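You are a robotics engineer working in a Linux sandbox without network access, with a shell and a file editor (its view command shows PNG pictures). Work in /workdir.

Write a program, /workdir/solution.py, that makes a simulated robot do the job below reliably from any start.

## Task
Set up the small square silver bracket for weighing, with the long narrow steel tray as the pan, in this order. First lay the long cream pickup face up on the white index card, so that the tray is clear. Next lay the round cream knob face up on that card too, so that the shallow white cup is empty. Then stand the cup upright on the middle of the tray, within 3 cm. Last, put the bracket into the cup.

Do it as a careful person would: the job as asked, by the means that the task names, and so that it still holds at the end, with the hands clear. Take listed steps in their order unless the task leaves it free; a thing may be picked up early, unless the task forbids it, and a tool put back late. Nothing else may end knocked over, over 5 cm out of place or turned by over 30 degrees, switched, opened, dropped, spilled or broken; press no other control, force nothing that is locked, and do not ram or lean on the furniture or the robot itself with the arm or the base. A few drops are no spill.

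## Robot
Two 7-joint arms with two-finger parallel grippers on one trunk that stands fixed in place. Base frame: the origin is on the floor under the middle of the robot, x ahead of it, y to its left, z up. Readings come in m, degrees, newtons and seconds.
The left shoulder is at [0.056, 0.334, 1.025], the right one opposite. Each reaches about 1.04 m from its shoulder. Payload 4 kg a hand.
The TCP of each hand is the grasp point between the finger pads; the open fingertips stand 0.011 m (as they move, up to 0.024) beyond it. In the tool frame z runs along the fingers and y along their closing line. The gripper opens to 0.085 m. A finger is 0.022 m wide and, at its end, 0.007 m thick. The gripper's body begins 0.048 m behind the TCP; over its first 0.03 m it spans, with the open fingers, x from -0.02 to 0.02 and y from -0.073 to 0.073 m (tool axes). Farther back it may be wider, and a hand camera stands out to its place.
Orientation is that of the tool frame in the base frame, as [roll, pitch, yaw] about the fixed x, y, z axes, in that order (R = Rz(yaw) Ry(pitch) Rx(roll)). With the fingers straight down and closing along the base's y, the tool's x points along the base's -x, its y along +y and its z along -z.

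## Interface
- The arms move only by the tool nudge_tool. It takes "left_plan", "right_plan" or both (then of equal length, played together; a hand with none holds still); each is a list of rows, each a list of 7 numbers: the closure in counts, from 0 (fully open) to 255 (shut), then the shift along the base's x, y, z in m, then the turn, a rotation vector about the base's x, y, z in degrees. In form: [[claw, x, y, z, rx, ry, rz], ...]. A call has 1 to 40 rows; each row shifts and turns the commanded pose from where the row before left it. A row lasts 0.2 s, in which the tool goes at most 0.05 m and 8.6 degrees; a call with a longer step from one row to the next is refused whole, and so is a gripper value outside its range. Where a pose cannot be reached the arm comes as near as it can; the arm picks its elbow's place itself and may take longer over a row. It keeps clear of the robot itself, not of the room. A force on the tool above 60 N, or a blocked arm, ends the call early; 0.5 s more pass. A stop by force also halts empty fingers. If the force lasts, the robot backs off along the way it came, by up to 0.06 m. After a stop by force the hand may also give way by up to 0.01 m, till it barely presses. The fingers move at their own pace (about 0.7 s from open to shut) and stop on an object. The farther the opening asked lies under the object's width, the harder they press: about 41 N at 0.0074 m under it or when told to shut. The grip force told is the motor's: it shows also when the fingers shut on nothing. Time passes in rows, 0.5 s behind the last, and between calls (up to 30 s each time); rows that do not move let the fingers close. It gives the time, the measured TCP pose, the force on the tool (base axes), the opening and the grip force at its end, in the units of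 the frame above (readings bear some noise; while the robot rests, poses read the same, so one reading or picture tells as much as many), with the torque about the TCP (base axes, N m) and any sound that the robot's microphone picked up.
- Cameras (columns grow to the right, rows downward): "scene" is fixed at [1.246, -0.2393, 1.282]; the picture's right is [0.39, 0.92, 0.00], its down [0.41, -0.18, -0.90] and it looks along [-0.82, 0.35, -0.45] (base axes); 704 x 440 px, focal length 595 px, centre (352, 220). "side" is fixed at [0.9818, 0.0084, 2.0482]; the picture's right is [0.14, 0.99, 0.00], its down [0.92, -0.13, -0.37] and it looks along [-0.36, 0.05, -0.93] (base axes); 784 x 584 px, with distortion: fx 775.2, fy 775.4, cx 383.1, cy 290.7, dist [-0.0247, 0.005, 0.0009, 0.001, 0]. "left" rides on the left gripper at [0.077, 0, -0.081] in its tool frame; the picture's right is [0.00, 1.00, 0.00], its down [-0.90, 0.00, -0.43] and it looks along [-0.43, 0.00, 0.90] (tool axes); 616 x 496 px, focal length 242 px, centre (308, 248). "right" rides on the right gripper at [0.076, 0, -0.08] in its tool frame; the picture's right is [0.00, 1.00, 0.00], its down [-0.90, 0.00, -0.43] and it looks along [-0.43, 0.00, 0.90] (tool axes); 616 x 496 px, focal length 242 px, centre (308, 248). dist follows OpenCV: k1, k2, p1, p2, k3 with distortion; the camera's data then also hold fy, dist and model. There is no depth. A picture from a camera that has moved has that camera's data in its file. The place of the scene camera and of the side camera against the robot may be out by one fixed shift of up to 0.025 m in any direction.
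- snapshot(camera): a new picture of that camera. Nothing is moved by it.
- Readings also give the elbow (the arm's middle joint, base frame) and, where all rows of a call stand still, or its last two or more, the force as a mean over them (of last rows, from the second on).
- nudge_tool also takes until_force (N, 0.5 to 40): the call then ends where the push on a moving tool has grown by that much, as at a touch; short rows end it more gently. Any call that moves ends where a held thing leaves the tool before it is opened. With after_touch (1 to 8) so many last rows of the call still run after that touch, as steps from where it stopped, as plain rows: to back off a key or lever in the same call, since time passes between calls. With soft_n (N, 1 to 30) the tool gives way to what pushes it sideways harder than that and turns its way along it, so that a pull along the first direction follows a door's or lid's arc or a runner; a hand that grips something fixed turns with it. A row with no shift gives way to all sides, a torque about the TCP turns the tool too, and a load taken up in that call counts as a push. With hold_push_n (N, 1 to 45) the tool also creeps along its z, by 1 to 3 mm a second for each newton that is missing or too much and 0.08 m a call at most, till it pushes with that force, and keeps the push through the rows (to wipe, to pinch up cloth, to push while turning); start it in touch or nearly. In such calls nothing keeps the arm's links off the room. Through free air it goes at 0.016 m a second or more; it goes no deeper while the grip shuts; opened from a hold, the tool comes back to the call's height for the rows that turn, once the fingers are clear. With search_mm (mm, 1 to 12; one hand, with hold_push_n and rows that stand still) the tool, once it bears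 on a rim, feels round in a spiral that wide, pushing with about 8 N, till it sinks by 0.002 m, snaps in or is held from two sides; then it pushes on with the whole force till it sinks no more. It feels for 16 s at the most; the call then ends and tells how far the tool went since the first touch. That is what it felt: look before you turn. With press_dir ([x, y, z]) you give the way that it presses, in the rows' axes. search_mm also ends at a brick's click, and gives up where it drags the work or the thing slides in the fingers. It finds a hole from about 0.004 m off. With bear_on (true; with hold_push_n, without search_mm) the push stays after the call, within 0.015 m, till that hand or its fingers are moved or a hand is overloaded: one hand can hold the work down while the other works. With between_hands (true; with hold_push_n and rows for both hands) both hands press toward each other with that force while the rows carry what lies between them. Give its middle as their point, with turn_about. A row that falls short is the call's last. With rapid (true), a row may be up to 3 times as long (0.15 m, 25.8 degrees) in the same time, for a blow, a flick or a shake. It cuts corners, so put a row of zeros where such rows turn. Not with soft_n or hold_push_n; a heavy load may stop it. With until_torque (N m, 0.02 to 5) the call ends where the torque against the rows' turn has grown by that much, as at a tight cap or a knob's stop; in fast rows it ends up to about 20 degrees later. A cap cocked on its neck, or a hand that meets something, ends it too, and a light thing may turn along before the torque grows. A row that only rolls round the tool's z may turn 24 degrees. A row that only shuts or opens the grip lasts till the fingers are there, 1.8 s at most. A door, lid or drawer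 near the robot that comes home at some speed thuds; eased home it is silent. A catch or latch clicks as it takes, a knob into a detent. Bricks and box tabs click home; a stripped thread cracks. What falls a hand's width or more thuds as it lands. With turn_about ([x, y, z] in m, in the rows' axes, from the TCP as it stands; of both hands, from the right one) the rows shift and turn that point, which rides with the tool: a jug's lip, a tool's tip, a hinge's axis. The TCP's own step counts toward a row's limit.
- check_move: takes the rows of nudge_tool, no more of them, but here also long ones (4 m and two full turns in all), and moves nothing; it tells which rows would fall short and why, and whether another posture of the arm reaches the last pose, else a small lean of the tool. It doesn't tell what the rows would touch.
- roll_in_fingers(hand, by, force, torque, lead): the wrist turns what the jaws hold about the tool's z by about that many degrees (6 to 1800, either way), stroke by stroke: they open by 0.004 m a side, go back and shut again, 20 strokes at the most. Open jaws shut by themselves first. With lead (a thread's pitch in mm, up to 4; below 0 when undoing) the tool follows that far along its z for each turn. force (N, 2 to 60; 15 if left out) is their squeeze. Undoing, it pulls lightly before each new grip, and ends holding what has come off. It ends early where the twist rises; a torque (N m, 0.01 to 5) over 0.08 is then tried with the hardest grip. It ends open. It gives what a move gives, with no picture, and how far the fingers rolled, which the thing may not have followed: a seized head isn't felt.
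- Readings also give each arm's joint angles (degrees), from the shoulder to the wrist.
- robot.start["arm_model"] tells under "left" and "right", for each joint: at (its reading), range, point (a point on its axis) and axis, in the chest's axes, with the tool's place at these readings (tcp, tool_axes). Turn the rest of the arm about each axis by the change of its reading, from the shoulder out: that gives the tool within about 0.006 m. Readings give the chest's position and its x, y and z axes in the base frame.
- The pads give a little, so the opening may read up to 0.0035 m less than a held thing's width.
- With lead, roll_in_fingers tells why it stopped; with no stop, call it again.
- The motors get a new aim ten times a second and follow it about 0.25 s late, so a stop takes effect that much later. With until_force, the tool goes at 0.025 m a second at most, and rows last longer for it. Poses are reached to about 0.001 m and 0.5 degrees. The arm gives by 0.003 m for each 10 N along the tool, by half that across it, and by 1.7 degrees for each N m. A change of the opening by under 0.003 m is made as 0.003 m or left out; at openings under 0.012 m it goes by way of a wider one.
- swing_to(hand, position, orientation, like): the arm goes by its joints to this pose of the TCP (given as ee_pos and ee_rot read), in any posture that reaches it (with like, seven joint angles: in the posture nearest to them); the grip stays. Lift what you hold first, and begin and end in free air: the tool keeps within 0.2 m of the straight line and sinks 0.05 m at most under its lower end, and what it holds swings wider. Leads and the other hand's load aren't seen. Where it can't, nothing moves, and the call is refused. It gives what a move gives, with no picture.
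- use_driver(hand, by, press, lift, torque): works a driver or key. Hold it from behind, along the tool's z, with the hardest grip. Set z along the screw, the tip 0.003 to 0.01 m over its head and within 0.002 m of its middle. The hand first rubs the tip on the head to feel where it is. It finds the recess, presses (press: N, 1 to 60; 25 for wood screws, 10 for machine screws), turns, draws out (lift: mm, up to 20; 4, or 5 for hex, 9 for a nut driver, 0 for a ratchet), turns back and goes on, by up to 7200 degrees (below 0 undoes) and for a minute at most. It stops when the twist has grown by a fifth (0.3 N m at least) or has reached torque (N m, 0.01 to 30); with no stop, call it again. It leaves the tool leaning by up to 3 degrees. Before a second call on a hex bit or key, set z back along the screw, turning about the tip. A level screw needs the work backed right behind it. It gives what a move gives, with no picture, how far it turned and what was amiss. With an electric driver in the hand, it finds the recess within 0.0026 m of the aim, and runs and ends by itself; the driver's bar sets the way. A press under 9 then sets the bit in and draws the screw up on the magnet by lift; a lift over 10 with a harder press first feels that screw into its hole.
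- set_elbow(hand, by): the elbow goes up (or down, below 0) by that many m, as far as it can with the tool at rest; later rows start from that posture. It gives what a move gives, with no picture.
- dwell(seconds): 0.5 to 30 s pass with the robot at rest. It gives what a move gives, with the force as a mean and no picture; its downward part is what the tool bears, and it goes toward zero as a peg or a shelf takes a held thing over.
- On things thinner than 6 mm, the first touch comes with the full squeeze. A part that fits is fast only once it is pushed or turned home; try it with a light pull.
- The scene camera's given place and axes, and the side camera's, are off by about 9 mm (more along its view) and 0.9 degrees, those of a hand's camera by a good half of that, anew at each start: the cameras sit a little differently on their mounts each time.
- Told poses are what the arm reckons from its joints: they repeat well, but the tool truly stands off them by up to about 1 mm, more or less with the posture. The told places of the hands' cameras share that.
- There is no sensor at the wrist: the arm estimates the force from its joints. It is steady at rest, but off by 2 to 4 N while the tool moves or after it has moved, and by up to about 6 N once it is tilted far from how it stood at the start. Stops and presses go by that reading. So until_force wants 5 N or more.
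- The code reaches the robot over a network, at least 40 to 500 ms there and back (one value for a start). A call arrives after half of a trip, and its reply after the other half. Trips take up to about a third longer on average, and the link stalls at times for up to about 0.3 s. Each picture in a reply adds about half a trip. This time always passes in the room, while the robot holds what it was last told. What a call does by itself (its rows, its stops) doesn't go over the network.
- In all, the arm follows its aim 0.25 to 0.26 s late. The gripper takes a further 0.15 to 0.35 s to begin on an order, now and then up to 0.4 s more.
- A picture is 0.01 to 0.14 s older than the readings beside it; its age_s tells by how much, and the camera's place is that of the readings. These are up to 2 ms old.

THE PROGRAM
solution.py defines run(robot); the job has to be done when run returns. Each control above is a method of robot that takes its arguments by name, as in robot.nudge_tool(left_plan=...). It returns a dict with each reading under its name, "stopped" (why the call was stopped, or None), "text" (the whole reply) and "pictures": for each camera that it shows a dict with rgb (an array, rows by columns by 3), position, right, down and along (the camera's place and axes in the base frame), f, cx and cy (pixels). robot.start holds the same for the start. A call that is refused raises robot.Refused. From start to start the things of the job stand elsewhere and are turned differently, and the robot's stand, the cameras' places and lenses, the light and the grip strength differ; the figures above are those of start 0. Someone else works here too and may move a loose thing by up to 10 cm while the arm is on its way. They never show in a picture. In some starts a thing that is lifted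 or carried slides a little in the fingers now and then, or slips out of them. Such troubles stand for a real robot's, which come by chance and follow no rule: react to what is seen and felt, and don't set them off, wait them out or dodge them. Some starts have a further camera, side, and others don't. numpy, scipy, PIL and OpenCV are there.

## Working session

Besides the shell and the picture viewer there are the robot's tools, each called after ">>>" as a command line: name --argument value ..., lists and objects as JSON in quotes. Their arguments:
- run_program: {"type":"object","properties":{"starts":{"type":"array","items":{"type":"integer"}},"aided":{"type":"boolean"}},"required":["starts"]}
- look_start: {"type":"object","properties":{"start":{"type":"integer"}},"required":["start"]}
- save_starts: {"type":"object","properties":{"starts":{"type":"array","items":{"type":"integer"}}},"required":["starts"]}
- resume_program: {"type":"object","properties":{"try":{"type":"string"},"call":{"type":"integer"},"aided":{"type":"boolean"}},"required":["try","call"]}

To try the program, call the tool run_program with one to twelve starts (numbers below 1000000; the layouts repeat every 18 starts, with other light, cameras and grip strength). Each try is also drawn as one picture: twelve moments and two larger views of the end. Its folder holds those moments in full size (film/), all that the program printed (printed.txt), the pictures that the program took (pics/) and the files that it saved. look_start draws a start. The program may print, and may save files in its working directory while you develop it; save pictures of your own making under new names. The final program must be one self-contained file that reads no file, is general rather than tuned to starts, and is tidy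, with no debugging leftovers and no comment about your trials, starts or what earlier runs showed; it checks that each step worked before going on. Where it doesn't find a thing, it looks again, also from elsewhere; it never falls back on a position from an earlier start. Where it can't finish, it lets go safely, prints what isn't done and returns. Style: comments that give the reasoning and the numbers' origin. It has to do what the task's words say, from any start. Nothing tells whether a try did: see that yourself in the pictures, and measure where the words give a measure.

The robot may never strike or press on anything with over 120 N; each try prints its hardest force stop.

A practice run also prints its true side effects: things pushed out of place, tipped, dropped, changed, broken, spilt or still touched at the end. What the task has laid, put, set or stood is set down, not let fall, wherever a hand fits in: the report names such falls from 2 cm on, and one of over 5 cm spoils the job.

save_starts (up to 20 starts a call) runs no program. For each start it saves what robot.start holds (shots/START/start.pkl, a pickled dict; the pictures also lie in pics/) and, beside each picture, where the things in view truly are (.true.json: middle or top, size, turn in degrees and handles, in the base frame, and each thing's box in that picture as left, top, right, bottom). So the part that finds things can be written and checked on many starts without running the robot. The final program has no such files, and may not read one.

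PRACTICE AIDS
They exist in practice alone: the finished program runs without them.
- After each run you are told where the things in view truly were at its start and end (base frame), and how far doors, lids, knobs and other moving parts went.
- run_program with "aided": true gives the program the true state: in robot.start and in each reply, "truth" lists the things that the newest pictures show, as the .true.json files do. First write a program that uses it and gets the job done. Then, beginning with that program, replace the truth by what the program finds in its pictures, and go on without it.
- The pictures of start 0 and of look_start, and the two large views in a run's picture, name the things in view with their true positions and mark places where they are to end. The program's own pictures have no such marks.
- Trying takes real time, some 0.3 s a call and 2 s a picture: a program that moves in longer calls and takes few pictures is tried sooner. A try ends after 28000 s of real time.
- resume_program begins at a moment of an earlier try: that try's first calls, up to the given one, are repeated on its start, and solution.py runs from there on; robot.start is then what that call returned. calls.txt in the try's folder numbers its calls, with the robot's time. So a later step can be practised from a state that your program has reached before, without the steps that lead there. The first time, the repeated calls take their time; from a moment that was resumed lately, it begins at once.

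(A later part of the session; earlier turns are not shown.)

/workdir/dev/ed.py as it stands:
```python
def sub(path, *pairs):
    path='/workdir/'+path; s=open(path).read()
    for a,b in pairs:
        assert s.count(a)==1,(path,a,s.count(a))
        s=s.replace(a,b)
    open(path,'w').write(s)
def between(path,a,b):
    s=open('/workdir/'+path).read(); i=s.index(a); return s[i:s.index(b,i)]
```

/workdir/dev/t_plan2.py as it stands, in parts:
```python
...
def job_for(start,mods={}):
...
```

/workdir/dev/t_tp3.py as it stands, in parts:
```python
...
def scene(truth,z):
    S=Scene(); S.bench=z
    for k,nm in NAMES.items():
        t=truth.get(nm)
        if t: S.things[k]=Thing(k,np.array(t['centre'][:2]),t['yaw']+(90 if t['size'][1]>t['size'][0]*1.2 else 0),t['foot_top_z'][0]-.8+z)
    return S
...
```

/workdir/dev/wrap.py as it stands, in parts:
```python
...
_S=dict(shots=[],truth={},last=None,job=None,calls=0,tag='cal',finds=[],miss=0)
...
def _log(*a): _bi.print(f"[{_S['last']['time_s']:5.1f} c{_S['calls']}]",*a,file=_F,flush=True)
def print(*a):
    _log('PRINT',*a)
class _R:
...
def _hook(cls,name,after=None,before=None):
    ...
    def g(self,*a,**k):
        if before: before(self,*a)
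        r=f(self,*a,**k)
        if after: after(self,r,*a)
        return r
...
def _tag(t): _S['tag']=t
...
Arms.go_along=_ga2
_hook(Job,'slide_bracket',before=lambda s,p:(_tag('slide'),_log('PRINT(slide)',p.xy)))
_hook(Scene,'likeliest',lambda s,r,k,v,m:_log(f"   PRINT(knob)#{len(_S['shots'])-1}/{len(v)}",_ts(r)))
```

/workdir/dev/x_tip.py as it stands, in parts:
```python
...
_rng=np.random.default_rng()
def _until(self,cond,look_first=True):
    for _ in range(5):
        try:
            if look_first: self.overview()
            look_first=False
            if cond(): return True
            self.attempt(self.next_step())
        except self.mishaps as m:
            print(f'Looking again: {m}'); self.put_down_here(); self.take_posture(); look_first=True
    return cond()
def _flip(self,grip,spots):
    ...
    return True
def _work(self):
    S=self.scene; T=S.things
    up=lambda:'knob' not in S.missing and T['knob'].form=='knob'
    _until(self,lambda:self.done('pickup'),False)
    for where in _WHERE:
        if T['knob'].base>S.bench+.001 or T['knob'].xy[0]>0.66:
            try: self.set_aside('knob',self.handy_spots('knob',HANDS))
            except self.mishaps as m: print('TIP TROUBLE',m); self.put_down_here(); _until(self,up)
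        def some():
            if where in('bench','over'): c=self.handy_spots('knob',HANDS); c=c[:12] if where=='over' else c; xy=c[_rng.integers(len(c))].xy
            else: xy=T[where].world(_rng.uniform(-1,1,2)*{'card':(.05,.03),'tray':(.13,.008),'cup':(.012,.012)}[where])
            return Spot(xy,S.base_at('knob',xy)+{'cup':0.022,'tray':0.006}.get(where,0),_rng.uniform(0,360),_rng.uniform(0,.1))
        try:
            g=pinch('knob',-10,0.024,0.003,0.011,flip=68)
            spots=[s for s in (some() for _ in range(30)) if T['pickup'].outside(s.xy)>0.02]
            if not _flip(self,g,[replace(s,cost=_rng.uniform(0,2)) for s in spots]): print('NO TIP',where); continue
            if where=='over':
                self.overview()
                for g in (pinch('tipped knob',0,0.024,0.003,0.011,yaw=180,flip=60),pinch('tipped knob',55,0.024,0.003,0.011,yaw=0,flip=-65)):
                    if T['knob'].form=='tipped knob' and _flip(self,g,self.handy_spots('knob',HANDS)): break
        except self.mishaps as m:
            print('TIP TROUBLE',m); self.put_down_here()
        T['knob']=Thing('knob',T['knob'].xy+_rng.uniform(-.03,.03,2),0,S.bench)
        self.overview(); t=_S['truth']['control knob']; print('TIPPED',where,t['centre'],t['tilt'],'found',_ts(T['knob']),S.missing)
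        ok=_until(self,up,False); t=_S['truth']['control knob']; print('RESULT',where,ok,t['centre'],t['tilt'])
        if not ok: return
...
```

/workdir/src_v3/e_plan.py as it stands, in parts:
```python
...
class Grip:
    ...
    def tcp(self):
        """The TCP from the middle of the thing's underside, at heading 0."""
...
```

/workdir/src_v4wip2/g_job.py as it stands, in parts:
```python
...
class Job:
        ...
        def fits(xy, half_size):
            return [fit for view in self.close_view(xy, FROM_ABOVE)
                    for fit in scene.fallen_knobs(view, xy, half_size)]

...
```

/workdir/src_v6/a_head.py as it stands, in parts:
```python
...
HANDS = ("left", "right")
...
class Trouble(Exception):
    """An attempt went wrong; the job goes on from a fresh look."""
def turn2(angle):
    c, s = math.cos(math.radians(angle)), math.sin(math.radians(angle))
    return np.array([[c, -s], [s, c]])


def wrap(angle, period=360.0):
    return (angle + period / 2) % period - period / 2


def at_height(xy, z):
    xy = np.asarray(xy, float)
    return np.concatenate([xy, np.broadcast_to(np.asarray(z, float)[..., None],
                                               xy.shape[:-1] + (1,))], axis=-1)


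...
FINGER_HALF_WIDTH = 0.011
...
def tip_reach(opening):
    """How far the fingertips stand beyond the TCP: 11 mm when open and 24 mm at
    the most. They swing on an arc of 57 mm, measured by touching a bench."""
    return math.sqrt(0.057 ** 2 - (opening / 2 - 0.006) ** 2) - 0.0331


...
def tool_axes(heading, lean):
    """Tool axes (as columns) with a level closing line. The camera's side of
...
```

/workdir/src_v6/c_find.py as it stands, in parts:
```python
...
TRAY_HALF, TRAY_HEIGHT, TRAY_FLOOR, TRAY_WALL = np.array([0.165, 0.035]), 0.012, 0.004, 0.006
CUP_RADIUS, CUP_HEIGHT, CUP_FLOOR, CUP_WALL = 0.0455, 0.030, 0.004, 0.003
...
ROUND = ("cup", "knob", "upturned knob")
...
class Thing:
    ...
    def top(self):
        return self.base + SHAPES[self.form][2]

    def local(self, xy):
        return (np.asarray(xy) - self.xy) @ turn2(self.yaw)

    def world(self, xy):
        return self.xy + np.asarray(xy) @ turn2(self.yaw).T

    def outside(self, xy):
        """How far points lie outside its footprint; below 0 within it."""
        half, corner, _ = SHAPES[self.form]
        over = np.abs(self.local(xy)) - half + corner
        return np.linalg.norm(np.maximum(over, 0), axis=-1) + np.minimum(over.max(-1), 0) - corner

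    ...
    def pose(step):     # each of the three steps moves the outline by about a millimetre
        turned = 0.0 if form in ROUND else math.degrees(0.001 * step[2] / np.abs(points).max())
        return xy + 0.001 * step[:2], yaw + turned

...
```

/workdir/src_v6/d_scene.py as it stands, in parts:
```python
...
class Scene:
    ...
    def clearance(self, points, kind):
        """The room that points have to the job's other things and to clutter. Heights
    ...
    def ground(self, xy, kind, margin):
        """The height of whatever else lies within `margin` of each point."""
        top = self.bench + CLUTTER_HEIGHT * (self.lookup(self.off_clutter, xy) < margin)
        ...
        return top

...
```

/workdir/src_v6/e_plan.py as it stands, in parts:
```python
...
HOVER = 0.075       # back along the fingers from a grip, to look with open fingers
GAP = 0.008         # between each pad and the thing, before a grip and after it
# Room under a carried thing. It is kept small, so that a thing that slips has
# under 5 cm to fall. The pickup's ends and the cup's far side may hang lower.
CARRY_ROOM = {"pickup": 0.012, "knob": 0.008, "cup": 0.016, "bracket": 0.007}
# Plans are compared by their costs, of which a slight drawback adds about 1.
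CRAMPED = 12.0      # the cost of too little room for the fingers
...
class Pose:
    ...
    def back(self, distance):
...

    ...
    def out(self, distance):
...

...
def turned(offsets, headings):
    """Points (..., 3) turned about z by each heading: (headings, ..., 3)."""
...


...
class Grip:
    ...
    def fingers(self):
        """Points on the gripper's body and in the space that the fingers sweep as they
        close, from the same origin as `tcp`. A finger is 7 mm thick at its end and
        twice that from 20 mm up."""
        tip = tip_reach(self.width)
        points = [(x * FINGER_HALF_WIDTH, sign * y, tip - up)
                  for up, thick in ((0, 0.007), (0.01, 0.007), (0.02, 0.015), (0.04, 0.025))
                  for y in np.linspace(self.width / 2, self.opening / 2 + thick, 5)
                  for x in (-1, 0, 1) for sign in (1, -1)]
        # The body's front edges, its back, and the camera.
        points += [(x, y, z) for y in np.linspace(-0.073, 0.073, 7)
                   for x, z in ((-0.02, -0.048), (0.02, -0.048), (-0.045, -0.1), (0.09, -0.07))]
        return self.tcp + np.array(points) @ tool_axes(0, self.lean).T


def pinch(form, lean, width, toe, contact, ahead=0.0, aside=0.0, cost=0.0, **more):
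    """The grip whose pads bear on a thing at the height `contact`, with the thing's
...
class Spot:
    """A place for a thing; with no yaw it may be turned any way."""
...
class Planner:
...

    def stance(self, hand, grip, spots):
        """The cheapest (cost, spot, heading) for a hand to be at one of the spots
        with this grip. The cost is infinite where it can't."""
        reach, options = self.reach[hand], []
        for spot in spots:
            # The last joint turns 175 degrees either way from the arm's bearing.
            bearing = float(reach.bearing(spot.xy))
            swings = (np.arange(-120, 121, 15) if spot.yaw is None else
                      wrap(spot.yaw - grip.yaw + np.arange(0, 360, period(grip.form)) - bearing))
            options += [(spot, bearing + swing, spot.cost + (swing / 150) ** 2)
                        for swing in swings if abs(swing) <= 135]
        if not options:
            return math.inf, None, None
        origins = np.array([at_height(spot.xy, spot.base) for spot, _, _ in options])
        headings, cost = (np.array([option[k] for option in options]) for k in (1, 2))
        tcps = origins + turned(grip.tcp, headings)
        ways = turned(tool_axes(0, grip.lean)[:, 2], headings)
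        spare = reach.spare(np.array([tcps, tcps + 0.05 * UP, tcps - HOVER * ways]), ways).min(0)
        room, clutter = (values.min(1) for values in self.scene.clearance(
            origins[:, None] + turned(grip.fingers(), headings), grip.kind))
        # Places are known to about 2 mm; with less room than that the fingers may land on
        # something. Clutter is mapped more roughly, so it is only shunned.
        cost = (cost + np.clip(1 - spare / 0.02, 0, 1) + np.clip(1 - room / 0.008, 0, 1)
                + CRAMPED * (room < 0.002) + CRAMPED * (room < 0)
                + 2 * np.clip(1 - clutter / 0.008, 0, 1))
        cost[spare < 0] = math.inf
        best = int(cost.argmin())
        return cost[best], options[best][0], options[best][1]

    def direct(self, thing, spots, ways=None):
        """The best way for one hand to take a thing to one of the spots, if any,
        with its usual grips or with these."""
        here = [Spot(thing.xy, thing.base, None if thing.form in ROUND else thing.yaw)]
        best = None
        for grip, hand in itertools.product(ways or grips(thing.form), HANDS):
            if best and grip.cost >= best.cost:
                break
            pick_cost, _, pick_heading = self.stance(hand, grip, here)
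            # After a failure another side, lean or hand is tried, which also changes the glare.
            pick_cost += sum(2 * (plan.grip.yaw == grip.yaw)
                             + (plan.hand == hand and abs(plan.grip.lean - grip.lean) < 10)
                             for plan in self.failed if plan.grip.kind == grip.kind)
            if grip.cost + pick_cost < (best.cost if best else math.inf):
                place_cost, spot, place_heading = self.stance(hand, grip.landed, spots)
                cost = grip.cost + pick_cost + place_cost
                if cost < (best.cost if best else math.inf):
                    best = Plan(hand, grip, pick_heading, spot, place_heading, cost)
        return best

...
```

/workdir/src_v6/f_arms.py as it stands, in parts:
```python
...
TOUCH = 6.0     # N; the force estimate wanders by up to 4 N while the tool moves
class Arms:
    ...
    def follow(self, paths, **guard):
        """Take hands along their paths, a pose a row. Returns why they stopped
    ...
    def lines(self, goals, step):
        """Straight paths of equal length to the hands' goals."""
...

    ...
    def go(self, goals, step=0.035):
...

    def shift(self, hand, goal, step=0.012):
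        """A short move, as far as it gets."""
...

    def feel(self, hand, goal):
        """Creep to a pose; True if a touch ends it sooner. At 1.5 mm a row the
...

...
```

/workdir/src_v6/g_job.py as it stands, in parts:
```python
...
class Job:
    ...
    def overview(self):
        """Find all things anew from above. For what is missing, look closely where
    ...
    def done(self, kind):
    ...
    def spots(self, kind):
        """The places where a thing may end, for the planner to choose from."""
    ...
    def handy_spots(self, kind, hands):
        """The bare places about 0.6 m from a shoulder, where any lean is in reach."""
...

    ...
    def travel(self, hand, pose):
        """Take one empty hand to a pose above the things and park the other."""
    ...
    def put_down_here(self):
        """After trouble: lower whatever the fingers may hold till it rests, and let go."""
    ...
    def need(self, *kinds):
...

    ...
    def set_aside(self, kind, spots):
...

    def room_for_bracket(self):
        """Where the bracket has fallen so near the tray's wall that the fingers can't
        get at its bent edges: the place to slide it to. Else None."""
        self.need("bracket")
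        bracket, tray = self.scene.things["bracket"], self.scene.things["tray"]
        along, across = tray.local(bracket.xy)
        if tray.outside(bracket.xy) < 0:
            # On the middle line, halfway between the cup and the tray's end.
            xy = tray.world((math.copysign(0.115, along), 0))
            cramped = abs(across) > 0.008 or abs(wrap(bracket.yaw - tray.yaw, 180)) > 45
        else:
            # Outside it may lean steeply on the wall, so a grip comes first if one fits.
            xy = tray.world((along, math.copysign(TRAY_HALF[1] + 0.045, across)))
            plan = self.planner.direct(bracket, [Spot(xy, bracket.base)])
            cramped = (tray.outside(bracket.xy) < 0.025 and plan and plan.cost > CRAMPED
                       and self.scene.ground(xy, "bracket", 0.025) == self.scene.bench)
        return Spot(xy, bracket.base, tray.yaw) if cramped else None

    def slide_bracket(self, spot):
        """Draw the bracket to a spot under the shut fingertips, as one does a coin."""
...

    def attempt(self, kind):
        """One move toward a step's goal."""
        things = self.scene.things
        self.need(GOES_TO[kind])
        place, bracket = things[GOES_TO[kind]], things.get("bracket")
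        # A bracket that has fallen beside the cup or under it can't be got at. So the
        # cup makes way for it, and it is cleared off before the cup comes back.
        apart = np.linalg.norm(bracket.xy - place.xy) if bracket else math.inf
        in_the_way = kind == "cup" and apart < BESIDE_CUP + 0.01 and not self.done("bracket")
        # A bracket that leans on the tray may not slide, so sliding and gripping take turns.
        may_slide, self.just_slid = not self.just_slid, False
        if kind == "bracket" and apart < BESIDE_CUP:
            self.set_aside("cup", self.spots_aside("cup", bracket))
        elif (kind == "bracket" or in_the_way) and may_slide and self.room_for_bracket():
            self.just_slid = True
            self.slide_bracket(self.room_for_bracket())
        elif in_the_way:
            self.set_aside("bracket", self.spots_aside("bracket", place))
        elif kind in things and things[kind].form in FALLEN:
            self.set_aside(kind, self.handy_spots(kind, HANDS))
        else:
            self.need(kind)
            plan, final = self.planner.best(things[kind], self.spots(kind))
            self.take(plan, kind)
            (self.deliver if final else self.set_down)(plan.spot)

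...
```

```bash
cd /workdir && sed 's/  */ /g; s/ b0\.8[0-9]*//; s/array//' runs/047_start50/log.txt | awk '/c(18[0-9]|19[0-9]|20[0-9]|210)\]/' | cut -c1-170 | head -40; grep -c . runs/047_start50/calls.txt; grep -h "TRUE MOVE" runs/047_start50/log.txt | head -4 | cut -c1-150; cat runs/047_start50/printed.txt | head
```

```text
[401.0 c183] PRINT(knob)#61/3 pickup [ 0.718 -0.1809] 89 b0.7997 sc0.64 seen0.99 | err [-1. 0.1] dz-0.3 yaw0 tilt0
[409.2 c189] PRINT(knob)#64/3 knob [ 0.6857 -0.1537] 0 b0.7997 sc0.73 seen0.93 | err [-1.3 0.3] dz-0.3 yaw0 tilt0
[409.2 c189] PLAN True ('left', 'cup', 'lean', 5, 'toe', 0.011, 'yaw', 0.0, 'gap', 0.008, 'h', -15, 0, ([0.7047, 0.0821]), 0.08)
[418.8 c192] find#65/1 cup [0.7111 0.1623] 0 sc0.63 seen0.98 | err [-0.9 1.3] dz-0.3 yaw0 tilt0
[422.0 c195] find#66/1 cup [0.7113 0.1622] 0 sc0.55 seen0.71 | err [-0.7 1.2] dz-0.3 yaw0 tilt0
[427.2 c196] feel False above goal -0.8 [0.6, -1.0, -0.5]
[428.9 c197] grip 0.0051 34.4 [0.7231 0.2038 0.8494]
[428.9 c197] route 8 x 0.723 0.723 0.704 h 28 28 28
[431.6 c198] TRUE MOVE steel iron tray [0.705, 0.08, 0.806] -90.0 -> [0.698, 0.078, 0.806] -88.0 tilt 0
[431.6 c198] grip 0.0051 34.1 [0.7033 0.1262 0.8615]
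[431.6 c199] INHAND cup [ 3.5 0.8 -22.8] tilt 7 yaw 
[431.6 c199] find#67/1 tray [0.6979 0.0809] 92 b0.7997 sc0.75 seen0.43 | err [-0.1 2.9] dz-0.3 yaw-0 tilt0
[431.6 c199] route 4 x 0.703 0.703 0.695 h 28 28
[434.9 c200] TRUE MOVE steel iron tray [0.698, 0.078, 0.806] -88.0 -> [0.692, 0.078, 0.806] -87.0 tilt 0
[434.9 c200] grip 0.0051 33.9 [0.6956 0.1253 0.8639]
[434.9 c201] INHAND cup [ 4.1 0.5 -22.2] tilt 7 yaw 
[434.9 c201] find#68/1 tray [0.692 0.0801] 93 b0.7997 sc0.78 seen0.45 | err [0. 2.1] dz-0.3 yaw-0 tilt0
[434.9 c201] route 4 x 0.696 0.696 0.689 h 28 28
[438.0 c202] TRUE MOVE steel iron tray [0.692, 0.078, 0.806] -87.0 -> [0.686, 0.077, 0.806] -86.0 tilt 0
[438.0 c202] grip 0.0051 34.1 [0.6885 0.1238 0.8625]
[438.0 c203] INHAND cup [ 4. 0.9 -21.8] tilt 7 yaw 
[438.0 c203] find#69/1 tray [0.6867 0.0801] 94 b0.7997 sc0.53 seen0.45 | err [0.7 3.1] dz-0.3 yaw0 tilt0
[438.0 c203] route 4 x 0.688 0.688 0.682 h 28 28
[442.9 c204] TRUE MOVE steel iron tray [0.686, 0.077, 0.806] -86.0 -> [0.682, 0.077, 0.806] -85.0 tilt 0
[442.9 c204] grip 0.0051 34.0 [0.6827 0.123 0.8642]
[442.9 c204] route 16 x 0.683 0.758 0.758 h 28 28 28 28 20 16
[447.1 c205] grip 0.0051 34.5 [0.7572 0.3415 0.8509]
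[448.9 c206] feel True above goal 17.5 [0.2, 0.4, -0.3]
[454.8 c210] find#70/1 cup [0.7887 0.3134] 43 b0.7997 sc0.77 seen1.00 | err [-1.3 1.4] dz-0.3 yaw0 tilt0
[454.8 c210] PRINT Looking again: the tray has been moved
556
[ 95.2 c35]    TRUE MOVE cream spare pickup [0.705, 0.0, 0.811] -90.0 -> [0.706, 0.065, 0.811] -91.0 tilt 0
[ 96.5 c36]    TRUE MOVE cream spare pickup [0.706, 0.065, 0.811] -91.0 -> [0.707, 0.087, 0.811] -91.0 tilt 0
[431.6 c198]    TRUE MOVE steel iron tray [0.705, 0.08, 0.806] -90.0 -> [0.698, 0.078, 0.806] -88.0 tilt 0
[434.9 c200]    TRUE MOVE steel iron tray [0.698, 0.078, 0.806] -88.0 -> [0.692, 0.078, 0.806] -87.0 tilt 0
```

```bash
cd /workdir && for k in cup pickup knob bracket; do echo $k; cat runs/*/log.txt 2>/dev/null | grep "INHAND $k" | sed 's/.*\[ *\([-0-9.]*\) *\([-0-9.]*\) *\([-0-9.]*\) *\] tilt \([0-9]*\).*/\3 \4/' | python3 -c "
import sys,numpy as np
a=np.array([list(map(float,l.split())) for l in sys.stdin if len(l.split())==2]); print(len(a),np.percentile(a[:,0],[50,25,10,5]).round(1)); print([tuple(r) for r in a[np.argsort(a[:,0])[:16]].tolist()])"; done; grep -H "INHAND cup" runs/*/log.txt | awk -F'[][]' '{split($4,a," "); if (a[3]<-13) print}' | cut -c1-120
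```

```text
cup
83 [ -7.5  -9.4 -13.3 -16. ]
[(-22.8, 7.0), (-22.2, 7.0), (-21.8, 7.0), (-16.4, 8.0), (-16.1, 8.0), (-15.4, 9.0), (-14.4, 0.0), (-13.5, 5.0), (-13.3, 4.0), (-13.3, 8.0), (-13.0, 5.0), (-12.7, 5.0), (-12.6, 9.0), (-12.4, 5.0), (-10.7, 5.0), (-10.2, 5.0)]
pickup
76 [-0.5 -1.  -2.  -3.7]
[(-9.0, 5.0), (-5.3, 3.0), (-4.7, 0.0), (-4.4, 0.0), (-3.5, 0.0), (-3.2, 1.0), (-2.6, 0.0), (-2.0, 0.0), (-1.9, 1.0), (-1.7, 0.0), (-1.6, 0.0), (-1.4, 0.0), (-1.4, 1.0), (-1.2, 1.0), (-1.2, 0.0), (-1.2, 0.0)]
knob
63 [-0.7 -1.2 -1.9 -2.7]
[(-3.0, 12.0), (-2.8, 1.0), (-2.7, 1.0), (-2.7, 18.0), (-2.6, 7.0), (-2.5, 3.0), (-2.0, 0.0), (-1.7, 1.0), (-1.6, 0.0), (-1.5, 3.0), (-1.5, 0.0), (-1.4, 0.0), (-1.4, 1.0), (-1.4, 14.0), (-1.2, 0.0), (-1.2, 0.0)]
bracket
65 [-0.1 -0.7 -1.3 -1.6]
[(-32.3, 162.0), (-3.1, 2.0), (-2.1, 1.0), (-1.7, 1.0), (-1.4, 1.0), (-1.3, 180.0), (-1.3, 0.0), (-1.2, 179.0), (-1.1, 1.0), (-1.0, 1.0), (-0.9, 1.0), (-0.9, 180.0), (-0.9, 1.0), (-0.8, 0.0), (-0.8, 0.0), (-0.8, 0.0)]
runs/013_start21/log.txt:[158.9 c68]    INHAND cup [  0.8  -2.7 -13.5] tilt 5 yaw 
runs/013_start6/log.txt:[453.0 c207]    INHAND cup [ -0.4  -2.9 -13.3] tilt 8 yaw 
runs/044_start0/log.txt:[408.0 c220]    INHAND cup [  0.2   3.2 -13.3] tilt 4 yaw 
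runs/044_start7/log.txt:[323.4 c163]    INHAND cup [  1.2  -1.9 -16.1] tilt 8 yaw 
runs/047_start36/log.txt:[415.1 c221]    INHAND cup [ -0.1  -1.7 -14.4] tilt 0 yaw 
runs/047_start43/log.txt:[902.3 c443]    INHAND cup [  1.1  -2.7 -16.4] tilt 8 yaw 
runs/047_start50/log.txt:[431.6 c199]    INHAND cup [  3.5   0.8 -22.8] tilt 7 yaw 
runs/047_start50/log.txt:[434.9 c201]    INHAND cup [  4.1   0.5 -22.2] tilt 7 yaw 
runs/047_start50/log.txt:[438.0 c203]    INHAND cup [  4.    0.9 -21.8] tilt 7 yaw 
runs/047_start53/log.txt:[441.8 c200]    INHAND cup [ -0.2   1.6 -15.4] tilt 9 yaw 
```

```bash
cd /workdir && grep -E "c1(5[0-9]|7[0-9])\].* cup " runs/047_start43/log.txt | cut -c1-140; cat > /tmp/e5.py <<'E'
exec(open('/workdir/dev/ed.py').read())
sub('src/e_plan.py',
('''# Room under a carried thing. It is kept small, so that a thing that slips has
# under 5 cm to fall. The pickup's ends and the cup's far side may hang lower.
CARRY_ROOM = {"pickup": 0.012, "knob": 0.008, "cup": 0.016, "bracket": 0.007}''',
'''# Room under a carried thing. It is kept small, so that a thing that slips has under
# 5 cm to fall, but covers how far each can tilt and slide while it is still held.
CARRY_ROOM = {"pickup": 0.012, "knob": 0.008, "cup": 0.027, "bracket": 0.007}'''),
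(between('src/e_plan.py','        """Points on the gripper\'s body','        # The body\'s front edges'),
'''        """Points on the gripper's body and in the space that the fingers sweep as they
        close, from the same origin as `tcp`; so close that no wall passes between them."""
        # A finger is 7 mm thick at its end and twice that from 20 mm up.
        ups = np.array([0, 0.005, 0.01, 0.014, 0.017, 0.02, 0.025, 0.04])
        points = [(x * FINGER_HALF_WIDTH, sign * y, tip_reach(self.width) - up)
                  for up, thick in zip(ups, np.interp(ups, (0.01, 0.02, 0.04), (0.007, 0.015, 0.025)))
                  for y in np.linspace(self.width / 2, self.opening / 2 + thick, 5)
                  for x in (-1, 0, 1) for sign in (1, -1)]
'''),
('''    def stance(self, hand, grip, spots):
        """The cheapest (cost, spot, heading) for a hand to be at one of the spots
        with this grip. The cost is infinite where it can't."""''',
'''    def stance(self, hand, grip, spots, failed=()):
        """The cheapest (cost, spot, heading) for a hand to be at one of the spots
        with this grip. The cost is infinite where it can't."""'''),
('''        cost[spare < 0] = math.inf
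''','''        # After a failure another side, heading, lean or hand is tried, which also
        # changes the glare.
        for plan in failed:
            cost += (2 * (plan.grip.yaw == grip.yaw and grip.form not in ROUND)
                     + 2 * (np.abs(wrap(headings - plan.pick_heading)) < 20) * (grip.form in ROUND)
                     + (plan.hand == hand and abs(plan.grip.lean - grip.lean) < 10))
        cost[spare < 0] = math.inf
'''),
(between('src/e_plan.py','            pick_cost, _, pick_heading','            if grip.cost + pick_cost <'),
'''            pick_cost, _, pick_heading = self.stance(hand, grip, here, failed)
'''),
('''        best = None
        for grip, hand''','''        best, failed = None, [plan for plan in self.failed if plan.grip.kind == thing.kind]
        for grip, hand'''))
sub('src/e_plan.py',('''            cost += (2 * (plan.grip.yaw == grip.yaw and grip.form not in ROUND)
                     + 2 * (np.abs(wrap(headings - plan.pick_heading)) < 20) * (grip.form in ROUND)
                     + (plan.hand == hand and abs(plan.grip.lean - grip.lean) < 10))
''','''            same_side = (np.abs(wrap(headings - plan.pick_heading)) < 20 if grip.form in ROUND
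                         else plan.grip.yaw == grip.yaw)
            cost += 2 * same_side + (plan.hand == hand and abs(plan.grip.lean - grip.lean) < 10)
'''),("After a failure another side, heading, lean or hand is tried, which also\n        # changes the glare.","After a failure another side, lean or hand is tried, which also changes the glare."),
('''        ups = np.array([0, 0.005, 0.01, 0.014, 0.017, 0.02, 0.025, 0.04])
''','''        ups = np.array([0, 0.005, 0.01, 0.014, 0.017, 0.02, 0.025, 0.04])
        thickness = np.interp(ups, (0.01, 0.02, 0.04), (0.007, 0.015, 0.025))
'''),("zip(ups, np.interp(ups, (0.01, 0.02, 0.04), (0.007, 0.015, 0.025)))","zip(ups, thickness)"))
E
python3 /tmp/e5.py; cat > dev/t_kw.py <<'E'
exec(open('/workdir/dev/t_plan2.py').read().split("if __name__")[0])
j=job_for(7); T=j.scene.things; T['pickup']=Thing('pickup',T['card'].world((0,-.014)),T['card'].yaw,.8)
for r in (0.02,0.025,0.0305):
  for a in range(0,360,45):
    T['knob']=Thing('knob',T['cup'].xy+turn2(a)@[r,0],0,.804); j.planner.failed=[]; out=[]
    for _ in range(3 if r>.03 else 1):
        t=time.time(); p=j.planner.direct(T['knob'],j.spots('knob')); t=time.time()-t; g=p.grip
        room=j.scene.clearance(at_height(T['knob'].xy,.804)+turned(g.fingers(),p.pick_heading)[0],'knob')[0].min()
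        ah=-(g.tcp+tool_axes(0,g.lean)@[-FINGER_HALF_WIDTH,0,tip_reach(g.width)])[0]
        out.append(f"{p.hand[0]} l{g.lean} t{g.toe*1000:.0f} g{g.gap*1000:.0f} rear{ah*1000:.0f} h{p.pick_heading:.0f} room{room*1000:.1f} c{p.cost:.0f}"); j.planner.failed.append(p)
    print(r,a,' | '.join(out),f'{t:.1f}s')
E
python3 dev/t_kw.py
```

```text
[310.8 c152]    find#51/4  cup [0.6746 0.3272] 0 b0.8000 sc0.78 seen1.00 | err [-0.4 -0.8] dz-0.0 yaw0 tilt0
[357.2 c176]    find#60/4  cup [0.6761 0.3273] 0 b0.8000 sc0.79 seen1.00 | err [-0.9 -1.7] dz-0.0 yaw0 tilt0
0.02 0 l l20 t3 g4 rear9 h0 room3.1 c4 0.5s
0.02 45 l l20 t3 g4 rear9 h47 room2.9 c4 0.4s
0.02 90 l l20 t3 g4 rear9 h92 room2.7 c4 0.5s
0.02 135 l l20 t9 g8 rear-3 h-43 room2.0 c4 0.8s
0.02 180 l l20 t9 g4 rear2 h0 room2.2 c4 0.7s
0.02 225 l l20 t9 g4 rear2 h44 room2.1 c4 0.8s
0.02 270 l l20 t3 g4 rear9 h-92 room2.9 c4 0.5s
0.02 315 l l20 t3 g4 rear9 h-46 room3.0 c4 0.5s
0.025 0 l l25 t3 g4 rear12 h0 room2.0 c5 0.7s
0.025 45 l l20 t3 g4 rear14 h47 room2.7 c5 0.7s
0.025 90 l l20 t3 g4 rear14 h93 room2.5 c6 0.7s
0.025 135 l l20 t9 g4 rear-3 h-43 room1.7 c17 0.7s
0.025 180 l l20 t9 g4 rear-3 h0 room2.2 c5 0.6s
0.025 225 l l15 t9 g4 rear-2 h44 room2.1 c6 0.6s
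0.025 270 l l20 t3 g4 rear14 h-92 room2.7 c6 0.7s
0.025 315 l l20 t3 g4 rear14 h-46 room2.9 c5 0.6s
0.0305 0 l l20 t3 g8 rear9 h0 room-1.5 c27 | l l30 t3 g8 rear5 h-30 room-1.5 c28 | l l20 t3 g8 rear9 h30 room-1.3 c28 0.7s
0.0305 45 l l20 t3 g8 rear9 h2 room-1.5 c27 | l l30 t3 g8 rear5 h-28 room-0.9 c28 | l l20 t3 g8 rear9 h32 room-1.5 c28 0.7s
0.0305 90 l l20 t3 g8 rear9 h3 room-1.4 c27 | l l30 t3 g8 rear5 h-27 room-1.4 c28 | l l20 t3 g8 rear9 h33 room-1.4 c28 0.8s
0.0305 135 l l20 t3 g8 rear9 h2 room-1.2 c27 | l l30 t3 g8 rear5 h-28 room-1.4 c28 | l l20 t3 g8 rear9 h32 room-1.0 c28 0.8s
0.0305 180 l l20 t3 g8 rear9 h0 room-1.5 c27 | l l30 t3 g8 rear5 h-30 room-1.5 c28 | l l20 t3 g8 rear9 h30 room-1.3 c28 0.8s
0.0305 225 l l20 t3 g8 rear9 h-2 room-1.2 c27 | l l30 t3 g8 rear5 h-32 room-1.5 c28 | l l20 t3 g8 rear9 h28 room-1.4 c28 0.8s
0.0305 270 l l20 t3 g8 rear9 h-3 room-1.5 c27 | l l30 t3 g8 rear5 h-33 room-1.4 c28 | l l20 t3 g8 rear9 h27 room-1.3 c28 0.8s
0.0305 315 l l20 t3 g8 rear9 h-2 room-1.4 c27 | l l30 t3 g8 rear5 h-32 room-1.4 c28 | l l20 t3 g8 rear9 h28 room-1.3 c28 0.8s
```

```bash
cd /workdir && cat > /tmp/e6.py <<'E'
exec(open('/workdir/dev/ed.py').read())
sub('src/g_job.py',
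(between('src/g_job.py','    def room_for_bracket(self):','    def attempt(self, kind):'),
'''    def room_for_knob(self):
        """Where the knob has come too near the cup's wall for any grip, which is so
        from 22 mm off the middle: the place to slide it to. Else None."""
        self.need("knob", "cup")
        knob, cup = self.scene.things["knob"], self.scene.things["cup"]
        cramped = 0.022 < np.linalg.norm(knob.xy - cup.xy) < CUP_RADIUS
        return Spot(cup.xy, knob.base) if cramped else None

    def room_for_bracket(self):
        """Where the bracket has fallen so near the tray's wall that the fingers can't
        get at its bent edges: the place to slide it to. Else None."""
        self.need("bracket")
        bracket, tray = self.scene.things["bracket"], self.scene.things["tray"]
        along, across = tray.local(bracket.xy)
        if tray.outside(bracket.xy) < 0:
            # On the middle line, halfway between the cup and the tray's end.
            xy = tray.world((math.copysign(0.115, along), 0))
            cramped = abs(across) > 0.008 or abs(wrap(bracket.yaw - tray.yaw, 180)) > 45
        else:
            # Outside it may lean steeply on the wall, so a grip comes first if one fits.
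            xy = tray.world((along, math.copysign(TRAY_HALF[1] + 0.045, across)))
            plan = self.planner.direct(bracket, [Spot(xy, bracket.base)])
            cramped = (tray.outside(bracket.xy) < 0.025 and plan and plan.cost > CRAMPED
                       and self.scene.ground(xy, "bracket", 0.025) == self.scene.bench)
        return Spot(xy, bracket.base, tray.yaw) if cramped else None

    def slide(self, kind, spot):
        """Draw a thing to a spot under the shut fingertips, as one does a coin."""
        # Their edge bears best on the thin bracket, while the knob needs them flat on top.
        vessel, leans = ("tray", (15, 25, 35)) if kind == "bracket" else ("cup", (0, 5, 10))
        arms, thing, vessel = self.arms, self.scene.things[kind], self.scene.things[vessel]
        # Press 6 mm off its middle, away from the wall, on which it may be leaning.
        offsets = [(0, 0)] + [turn2(vessel.yaw + turn) @ (0.006, 0) for turn in range(0, 360, 30)]
        xy = max(thing.xy + offsets, key=vessel.off_solid)
        height = thing.top - thing.base
        presses = [pinch(kind, lean, 0.0, height, height, yaw=yaw, gap=0.0)
                   for lean in leans for yaw in (0, 45, 90, 135)]
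        plan = self.planner.direct(replace(thing, form=kind, xy=xy), [spot], presses)
        if plan is None:
            raise Trouble(f"no hand can slide the {kind} clear of the {vessel.kind}'s wall")
        hand, start = plan.hand, plan.grip.pose(xy, thing.base, plan.pick_heading)
        self.travel(hand, start.back(HOVER))
        arms.fingers(hand, 0.0)
        arms.go({hand: start.up(vessel.top - vessel.base)}, 0.012)
        if arms.feel(hand, start.up(-0.008)):
            heading = plan.pick_heading if spot.yaw is None else plan.place_heading
            end = plan.grip.pose(spot.xy, spot.base, heading)
            arms.follow(arms.lines({hand: end.up(arms.pose(hand).tcp[2] - end.tcp[2])}, 0.004),
                        hold_push_n=TOUCH, press_dir=[0, 0, -1])
        arms.shift(hand, arms.pose(hand).back(HOVER))
        self.overview()

'''),
('''        # A bracket that leans on the tray may not slide, so sliding and gripping take turns.
''','''        # A thing that leans on a wall may not slide, so sliding and gripping take turns.
'''),
('''            self.just_slid = True
            self.slide_bracket(self.room_for_bracket())
''','''            self.slide("bracket", self.room_for_bracket())
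        elif kind == "knob" and may_slide and self.room_for_knob():
            self.slide("knob", self.room_for_knob())
'''),
('''        # Their edge bears best''','''        self.just_slid = True
        # Their edge bears best'''))
sub('dev/wrap.py',("_hook(Job,'slide_bracket',before=lambda s,p:(_tag('slide'),_log('PRINT(slide)',p.xy)))","_hook(Job,'slide',before=lambda s,k,p:(_tag('slide'),_log('PRINT(slide)',k,p.xy)))"))
E
python3 /tmp/e6.py
cat > dev/x_wall.py <<'E'

# dev only: bring the knob to the cup's wall (upright, then on its side) and let the job's logic go on
exec(open('/workdir/dev/x_tip.py').read().split('def _work')[0]) if False else None
E
python3 - <<'E'
s=open('/workdir/dev/x_tip.py').read().split('def _work')[0].replace('range(5)','range(8)')
s+='''
def _where():
    t=_S['truth']['control knob']; c=_S['truth']['white parts cup']
    return f"r{np.linalg.norm(np.subtract(t['centre'],c['centre'])[:2])*1000:.0f} tilt{t['tilt']} cup{c['centre'][:2]}"
def _work(self):
    S=self.scene; T=S.things
    out=lambda:'knob' not in S.missing and T['knob'].form=='knob' and T['cup'].outside(T['knob'].xy)>0
    _until(self,lambda:self.done('pickup'),False)
    for case in ('up','tipped','tipped'):
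        try:
            if case=='tipped':
                self.set_aside('knob',self.handy_spots('knob',HANDS))
                a=_rng.uniform(0,360)
                if not _flip(self,pinch('knob',-10,0.024,0.003,0.011,flip=68),[Spot(T['cup'].xy+turn2(a)@[0.012,0],S.bench+0.026,y,_rng.uniform(0,2)) for y in range(0,360,30)]): print('NO TIP'); continue
                self.overview(); print('TIPPED',_where())
            d=T['knob'].xy-T['cup'].xy
            if np.linalg.norm(d)<0.024:
                a=_rng.uniform(0,360) if case=='up' else math.degrees(math.atan2(d[1],d[0]))
                self.slide('knob',Spot(T['cup'].xy+turn2(a)@[0.028 if case=='up' else 0.03,0],T['knob'].base)); self.just_slid=False
        except self.mishaps as m:
            print('TIP TROUBLE',m); self.put_down_here(); self.overview()
        print('SET',case,_where(),T['knob'].form)
        ok=_until(self,out,False); print('RESULT',ok,_where())
        if not ok: return
Job.work=_work
_hook(Job,'slide',lambda s,r,*a:print('SLID',_where()))
'''
open('/workdir/dev/x_wall.py','w').write(s)
E
python3 dev/build.py dev x_wall
```

```text
(no output)
```

>>> run_program --starts '[36,44,52,38]' --aided true

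```text
start 36: the program crashed; ended at 287 s after 129 calls; force stops 0; side effects: none; picture: runs/048_start36/film.png
truly, at the start (base frame, m): cream spare pickup middle [0.662, 0.049, 0.811], turned -66.0 degrees; white index card middle [0.655, -0.19, 0.8], turned -90.0 degrees; control knob middle [0.675, 0.33, 0.81], turned -90.0 degrees; white parts cup middle [0.675, 0.33, 0.815], turned -90.0 degrees; steel iron tray top [0.655, 0.08, 0.804], turned -90.0 degrees; jack bracket middle [0.732, 0.106, 0.802], turned -177.0 degrees
truly, at the end (base frame, m): cream spare pickup middle [0.641, -0.182, 0.808], turned -90.0 degrees; white index card middle [0.655, -0.19, 0.8], turned -90.0 degrees; control knob middle [0.638, -0.5, 0.806], turned -18.0 degrees; white parts cup middle [0.676, 0.325, 0.815], turned -90.0 degrees; steel iron tray top [0.655, 0.08, 0.804], turned -90.0 degrees; jack bracket middle [0.732, 0.106, 0.802], turned -177.0 degrees; ink pad lid middle [0.885, -0.515, 0.814], turned to -0.0 degrees (shut 0.0, open 115.0); black ink pad middle [0.887, -0.515, 0.806], turned -90.0 degrees; rubber stamp middle [0.9, -0.41, 0.839], turned -90.0 degrees; nine volt battery middle [0.755, -0.172, 0.808], turned -90.0 degrees; mahogany offcut middle [0.98, -0.64, 0.822], turned -90.0 degrees; sanding block middle [1.06, -0.51, 0.815], turned 0.0 degrees; maple finish sample middle [0.97, -0.23, 0.806], turned -86.0 degrees
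truly, parts that move: third tuning peg turns from 0 (shut) to 360 (open) degrees: 0 at the start, 0 to 0 on the way, 0 at the end; third string post turns from 0 (shut) to 360 (open) degrees: 0 at the start, 0 to 0 on the way, 0 at the end; second tuning peg turns from 0 (shut) to 360 (open) degrees: 0 at the start, 0 to 0 on the way, 0 at the end; second string post turns from 0 (shut) to 360 (open) degrees: 0 at the start, 0 to 0 on the way, 0 at the end; first tuning peg turns from 0 (shut) to 360 (open) degrees: 0 at the start, 0 to 0 on the way, 0 at the end; first string post turns from 0 (shut) to 360 (open) degrees: 0 at the start, 0 to 0 on the way, 0 at the end; fifth string post turns from 0 (shut) to 360 (open) degrees: -0 at the start, -0 to -0 on the way, -0 at the end; sixth string post turns from 0 (shut) to 360 (open) degrees: -0 at the start, -0 to -0 on the way, -0 at the end
Traceback (most recent call last):
  File "solution.py", line 1689, in run
    try: _run(_R(robot))
         ~~~~^^^^^^^^^^^
  File "solution.py", line 1611, in run
    job.work()
    ~~~~~~~~^^
  File "solution.py", line 1741, in _work
    if not _flip(self,pinch('knob',-10,0.024,0.003,0.011,flip=68),[Spot(T['cup'].xy+turn2(a)@[0.012,0],S.bench+0.026,y,_rng.uniform(0,2)) for y in range(0,360,30)]): print('NO TIP'); continue
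           ~~~~~^^^^^^^^^^^^^^^^^^^^^^^^^^^^^^^^^^^^^^^^^^^^^^^^^^^^^^^^^^^^^^^^^^^^^^^^^^^^^^^^^^^^^^^^^^^^^^^^^^^^^^^^^^^^^^^^^^^^^^^^^^^^^^^^^^^^^^^^^^^^^^^^^^^^
  File "solution.py", line 1721, in _flip
    a,_,h0=self.planner.stance(h,grip,here); b,sp,h1=self.planner.stance(h,grip.landed,spots)
                                                                           ^^^^^^^^^^^
  File "solution.py", line 814, in landed
    return replace(self, form=FALLEN[self.form], lean=self.lean + self.flip, flip=0,
                              ~~~~~~^^^^^^^^^^^
KeyError: 'knob'

start 44: the program crashed; ended at 256 s after 102 calls; force stops 0; side effects: none; picture: runs/048_start44/film.png
truly, at the start (base frame, m): cream spare pickup middle [0.755, 0.0, 0.811], turned -90.0 degrees; white index card middle [0.755, -0.19, 0.8], turned -90.0 degrees; control knob middle [0.775, 0.33, 0.81], turned -90.0 degrees; white parts cup middle [0.775, 0.33, 0.815], turned -90.0 degrees; steel iron tray top [0.755, 0.08, 0.804], turned -90.0 degrees; jack bracket middle [0.858, 0.135, 0.802], turned -42.0 degrees
truly, at the end (base frame, m): cream spare pickup middle [0.769, -0.197, 0.808], turned -90.0 degrees; white index card middle [0.755, -0.19, 0.8], turned -90.0 degrees; control knob middle [0.729, -0.321, 0.806], turned -106.0 degrees; white parts cup middle [0.785, 0.325, 0.815], turned -90.0 degrees; steel iron tray top [0.755, 0.08, 0.804], turned -90.0 degrees; jack bracket middle [0.858, 0.135, 0.802], turned -42.0 degrees; nine volt battery middle [0.855, -0.172, 0.808], turned -90.0 degrees; rubber stamp middle [1.0, -0.41, 0.839], turned -90.0 degrees; ink pad lid middle [0.985, -0.515, 0.814], turned to -0.0 degrees (shut 0.0, open 115.0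); black ink pad middle [0.987, -0.515, 0.806], turned -90.0 degrees; maple finish sample middle [1.07, -0.23, 0.806], turned -86.0 degrees; steel iron tray middle [0.755, 0.08, 0.806], turned -90.0 degrees
truly, parts that move: ink pad lid turns from 0 (shut) to 115 (open) degrees: -0 at the start, -0 to -0 on the way, -0 at the end; third tuning peg turns from 0 (shut) to 360 (open) degrees: 0 at the start, 0 to 0 on the way, 0 at the end; second tuning peg turns from 0 (shut) to 360 (open) degrees: 0 at the start, 0 to 0 on the way, 0 at the end; first tuning peg turns from 0 (shut) to 360 (open) degrees: 0 at the start, 0 to 0 on the way, 0 at the end; second string post turns from 0 (shut) to 360 (open) degrees: 0 at the start, 0 to 0 on the way, 0 at the end; first string post turns from 0 (shut) to 360 (open) degrees: 0 at the start, 0 to 0 on the way, 0 at the end
Traceback (most recent call last):
  File "solution.py", line 1689, in run
    try: _run(_R(robot))
         ~~~~^^^^^^^^^^^
  File "solution.py", line 1611, in run
    job.work()
    ~~~~~~~~^^
  File "solution.py", line 1741, in _work
    if not _flip(self,pinch('knob',-10,0.024,0.003,0.011,flip=68),[Spot(T['cup'].xy+turn2(a)@[0.012,0],S.bench+0.026,y,_rng.uniform(0,2)) for y in range(0,360,30)]): print('NO TIP'); continue
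           ~~~~~^^^^^^^^^^^^^^^^^^^^^^^^^^^^^^^^^^^^^^^^^^^^^^^^^^^^^^^^^^^^^^^^^^^^^^^^^^^^^^^^^^^^^^^^^^^^^^^^^^^^^^^^^^^^^^^^^^^^^^^^^^^^^^^^^^^^^^^^^^^^^^^^^^^^
  File "solution.py", line 1721, in _flip
    a,_,h0=self.planner.stance(h,grip,here); b,sp,h1=self.planner.stance(h,grip.landed,spots)
                                                                           ^^^^^^^^^^^
  File "solution.py", line 814, in landed
    return replace(self, form=FALLEN[self.form], lean=self.lean + self.flip, flip=0,
                              ~~~~~~^^^^^^^^^^^
KeyError: 'knob'

start 52: the program crashed; ended at 375 s after 197 calls; force stops 0; side effects: none; picture: runs/048_start52/film.png
truly, at the start (base frame, m): cream spare pickup middle [0.537, -0.002, 0.811], turned 82.0 degrees; white index card middle [0.555, -0.19, 0.8], turned -90.0 degrees; control knob middle [0.575, 0.33, 0.81], turned -90.0 degrees; white parts cup middle [0.575, 0.33, 0.815], turned -90.0 degrees; steel iron tray top [0.555, 0.08, 0.804], turned -90.0 degrees; jack bracket middle [0.697, 0.149, 0.802], turned -54.0 degrees; steel iron tray middle [0.555, 0.08, 0.806], turned -90.0 degrees; nine volt battery middle [0.655, -0.172, 0.808], turned -90.0 degrees
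truly, at the end (base frame, m): cream spare pickup middle [0.57, -0.182, 0.808], turned 90.0 degrees; white index card middle [0.555, -0.19, 0.8], turned -90.0 degrees; control knob middle [0.638, 0.159, 0.806], turned -144.0 degrees; white parts cup middle [0.567, 0.325, 0.815], turned -91.0 degrees; steel iron tray top [0.555, 0.08, 0.804], turned -90.0 degrees; jack bracket middle [0.697, 0.149, 0.802], turned -54.0 degrees; steel iron tray middle [0.555, 0.08, 0.806], turned -90.0 degrees; red test probe middle [0.895, 0.15, 0.806], turned -90.0 degrees; black test probe middle [0.895, 0.23, 0.806], turned -90.0 degrees; third tuning peg middle [0.849, 0.367, 0.833], turned to 0.0 degrees (shut 0.0, open 360.0); second tuning peg middle [0.849, 0.401, 0.833], turned to 0.0 degrees (shut 0.0, open 360.0); nine volt battery middle [0.655, -0.172, 0.808], turned -90.0 degrees; first tuning peg middle [0.849, 0.435, 0.833], turned to 0.0 degrees (shut 0.0, open 360.0); sixth tuning peg middle [0.952, 0.367, 0.833], turned to -0.0 degrees (shut 0.0, open 360.0); fifth tuning peg middle [0.952, 0.401, 0.833], turned to -0.0 degrees (shut 0.0, open 360.0); red test lead middle [1.041, 0.123, 0.812]
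truly, parts that move: third tuning peg turns from 0 (shut) to 360 (open) degrees: 0 at the start, 0 to 0 on the way, 0 at the end; second tuning peg turns from 0 (shut) to 360 (open) degrees: 0 at the start, 0 to 0 on the way, 0 at the end; first tuning peg turns from 0 (shut) to 360 (open) degrees: 0 at the start, 0 to 0 on the way, 0 at the end; sixth tuning peg turns from 0 (shut) to 360 (open) degrees: -0 at the start, -0 to -0 on the way, -0 at the end; ink pad lid turns from 0 (shut) to 115 (open) degrees: -0 at the start, -0 to -0 on the way, -0 at the end; third string post turns from 0 (shut) to 360 (open) degrees: 0 at the start, 0 to 0 on the way, 0 at the end; second string post turns from 0 (shut) to 360 (open) degrees: 0 at the start, 0 to 0 on the way, 0 at the end; sixth string post turns from 0 (shut) to 360 (open) degrees: -0 at the start, -0 to -0 on the way, -0 at the end
Traceback (most recent call last):
  File "solution.py", line 1689, in run
    try: _run(_R(robot))
         ~~~~^^^^^^^^^^^
  File "solution.py", line 1611, in run
    job.work()
    ~~~~~~~~^^
  File "solution.py", line 1741, in _work
    if not _flip(self,pinch('knob',-10,0.024,0.003,0.011,flip=68),[Spot(T['cup'].xy+turn2(a)@[0.012,0],S.bench+0.026,y,_rng.uniform(0,2)) for y in range(0,360,30)]): print('NO TIP'); continue
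           ~~~~~^^^^^^^^^^^^^^^^^^^^^^^^^^^^^^^^^^^^^^^^^^^^^^^^^^^^^^^^^^^^^^^^^^^^^^^^^^^^^^^^^^^^^^^^^^^^^^^^^^^^^^^^^^^^^^^^^^^^^^^^^^^^^^^^^^^^^^^^^^^^^^^^^^^^
  File "solution.py", line 1721, in _flip
    a,_,h0=self.planner.stance(h,grip,here); b,sp,h1=self.planner.stance(h,grip.landed,spots)
                                                                           ^^^^^^^^^^^
  File "solution.py", line 814, in landed
    return replace(self, form=FALLEN[self.form], lean=self.lean + self.flip, flip=0,
                              ~~~~~~^^^^^^^^^^^
KeyError: 'knob'

start 38: the program crashed; ended at 516 s after 240 calls; force stops 0; side effects: none; picture: runs/048_start38/film.png
truly, at the start (base frame, m): cream spare pickup middle [0.655, -0.1, 0.811], turned -90.0 degrees; white index card middle [0.655, -0.29, 0.8], turned -90.0 degrees; control knob middle [0.675, 0.23, 0.81], turned -90.0 degrees; white parts cup middle [0.675, 0.23, 0.815], turned -90.0 degrees; steel iron tray top [0.655, -0.02, 0.804], turned -90.0 degrees; jack bracket middle [0.76, -0.197, 0.802], turned -7.0 degrees; steel iron tray middle [0.655, -0.02, 0.806], turned -90.0 degrees
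truly, at the end (base frame, m): cream spare pickup middle [0.671, -0.283, 0.808], turned -90.0 degrees; white index card middle [0.655, -0.29, 0.8], turned -90.0 degrees; control knob middle [0.638, -0.471, 0.806], turned 163.0 degrees; white parts cup middle [0.675, 0.23, 0.815], turned -90.0 degrees; steel iron tray top [0.655, -0.02, 0.804], turned -90.0 degrees; jack bracket middle [0.76, -0.197, 0.802], turned -7.0 degrees; nine volt battery middle [0.755, -0.272, 0.808], turned -90.0 degrees; rubber stamp middle [0.9, -0.51, 0.839], turned -90.0 degrees; black ink pad middle [0.887, -0.615, 0.806], turned -90.0 degrees; maple finish sample middle [0.97, -0.33, 0.806], turned -86.0 degrees; open wax tin middle [1.06, -0.5, 0.81], turned -105.0 degrees
truly, parts that move: third tuning peg turns from 0 (shut) to 360 (open) degrees: 0 at the start, 0 to 0 on the way, 0 at the end; second tuning peg turns from 0 (shut) to 360 (open) degrees: 0 at the start, 0 to 0 on the way, 0 at the end; first tuning peg turns from 0 (shut) to 360 (open) degrees: 0 at the start, 0 to 0 on the way, 0 at the end; third string post turns from 0 (shut) to 360 (open) degrees: 0 at the start, 0 to 0 on the way, 0 at the end; second string post turns from 0 (shut) to 360 (open) degrees: 0 at the start, 0 to 0 on the way, 0 at the end; first string post turns from 0 (shut) to 360 (open) degrees: 0 at the start, 0 to 0 on the way, 0 at the end; ink pad lid turns from 0 (shut) to 115 (open) degrees: -0 at the start, -0 to -0 on the way, -0 at the end; sixth string post turns from 0 (shut) to 360 (open) degrees: -0 at the start, -0 to -0 on the way, -0 at the end
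Traceback (most recent call last):
  File "solution.py", line 1689, in run
    try: _run(_R(robot))
         ~~~~^^^^^^^^^^^
  File "solution.py", line 1611, in run
    job.work()
    ~~~~~~~~^^
  File "solution.py", line 1741, in _work
    if not _flip(self,pinch('knob',-10,0.024,0.003,0.011,flip=68),[Spot(T['cup'].xy+turn2(a)@[0.012,0],S.bench+0.026,y,_rng.uniform(0,2)) for y in range(0,360,30)]): print('NO TIP'); continue
           ~~~~~^^^^^^^^^^^^^^^^^^^^^^^^^^^^^^^^^^^^^^^^^^^^^^^^^^^^^^^^^^^^^^^^^^^^^^^^^^^^^^^^^^^^^^^^^^^^^^^^^^^^^^^^^^^^^^^^^^^^^^^^^^^^^^^^^^^^^^^^^^^^^^^^^^^^
  File "solution.py", line 1721, in _flip
    a,_,h0=self.planner.stance(h,grip,here); b,sp,h1=self.planner.stance(h,grip.landed,spots)
                                                                           ^^^^^^^^^^^
  File "solution.py", line 814, in landed
    return replace(self, form=FALLEN[self.form], lean=self.lean + self.flip, flip=0,
                              ~~~~~~^^^^^^^^^^^
KeyError: 'knob'
```

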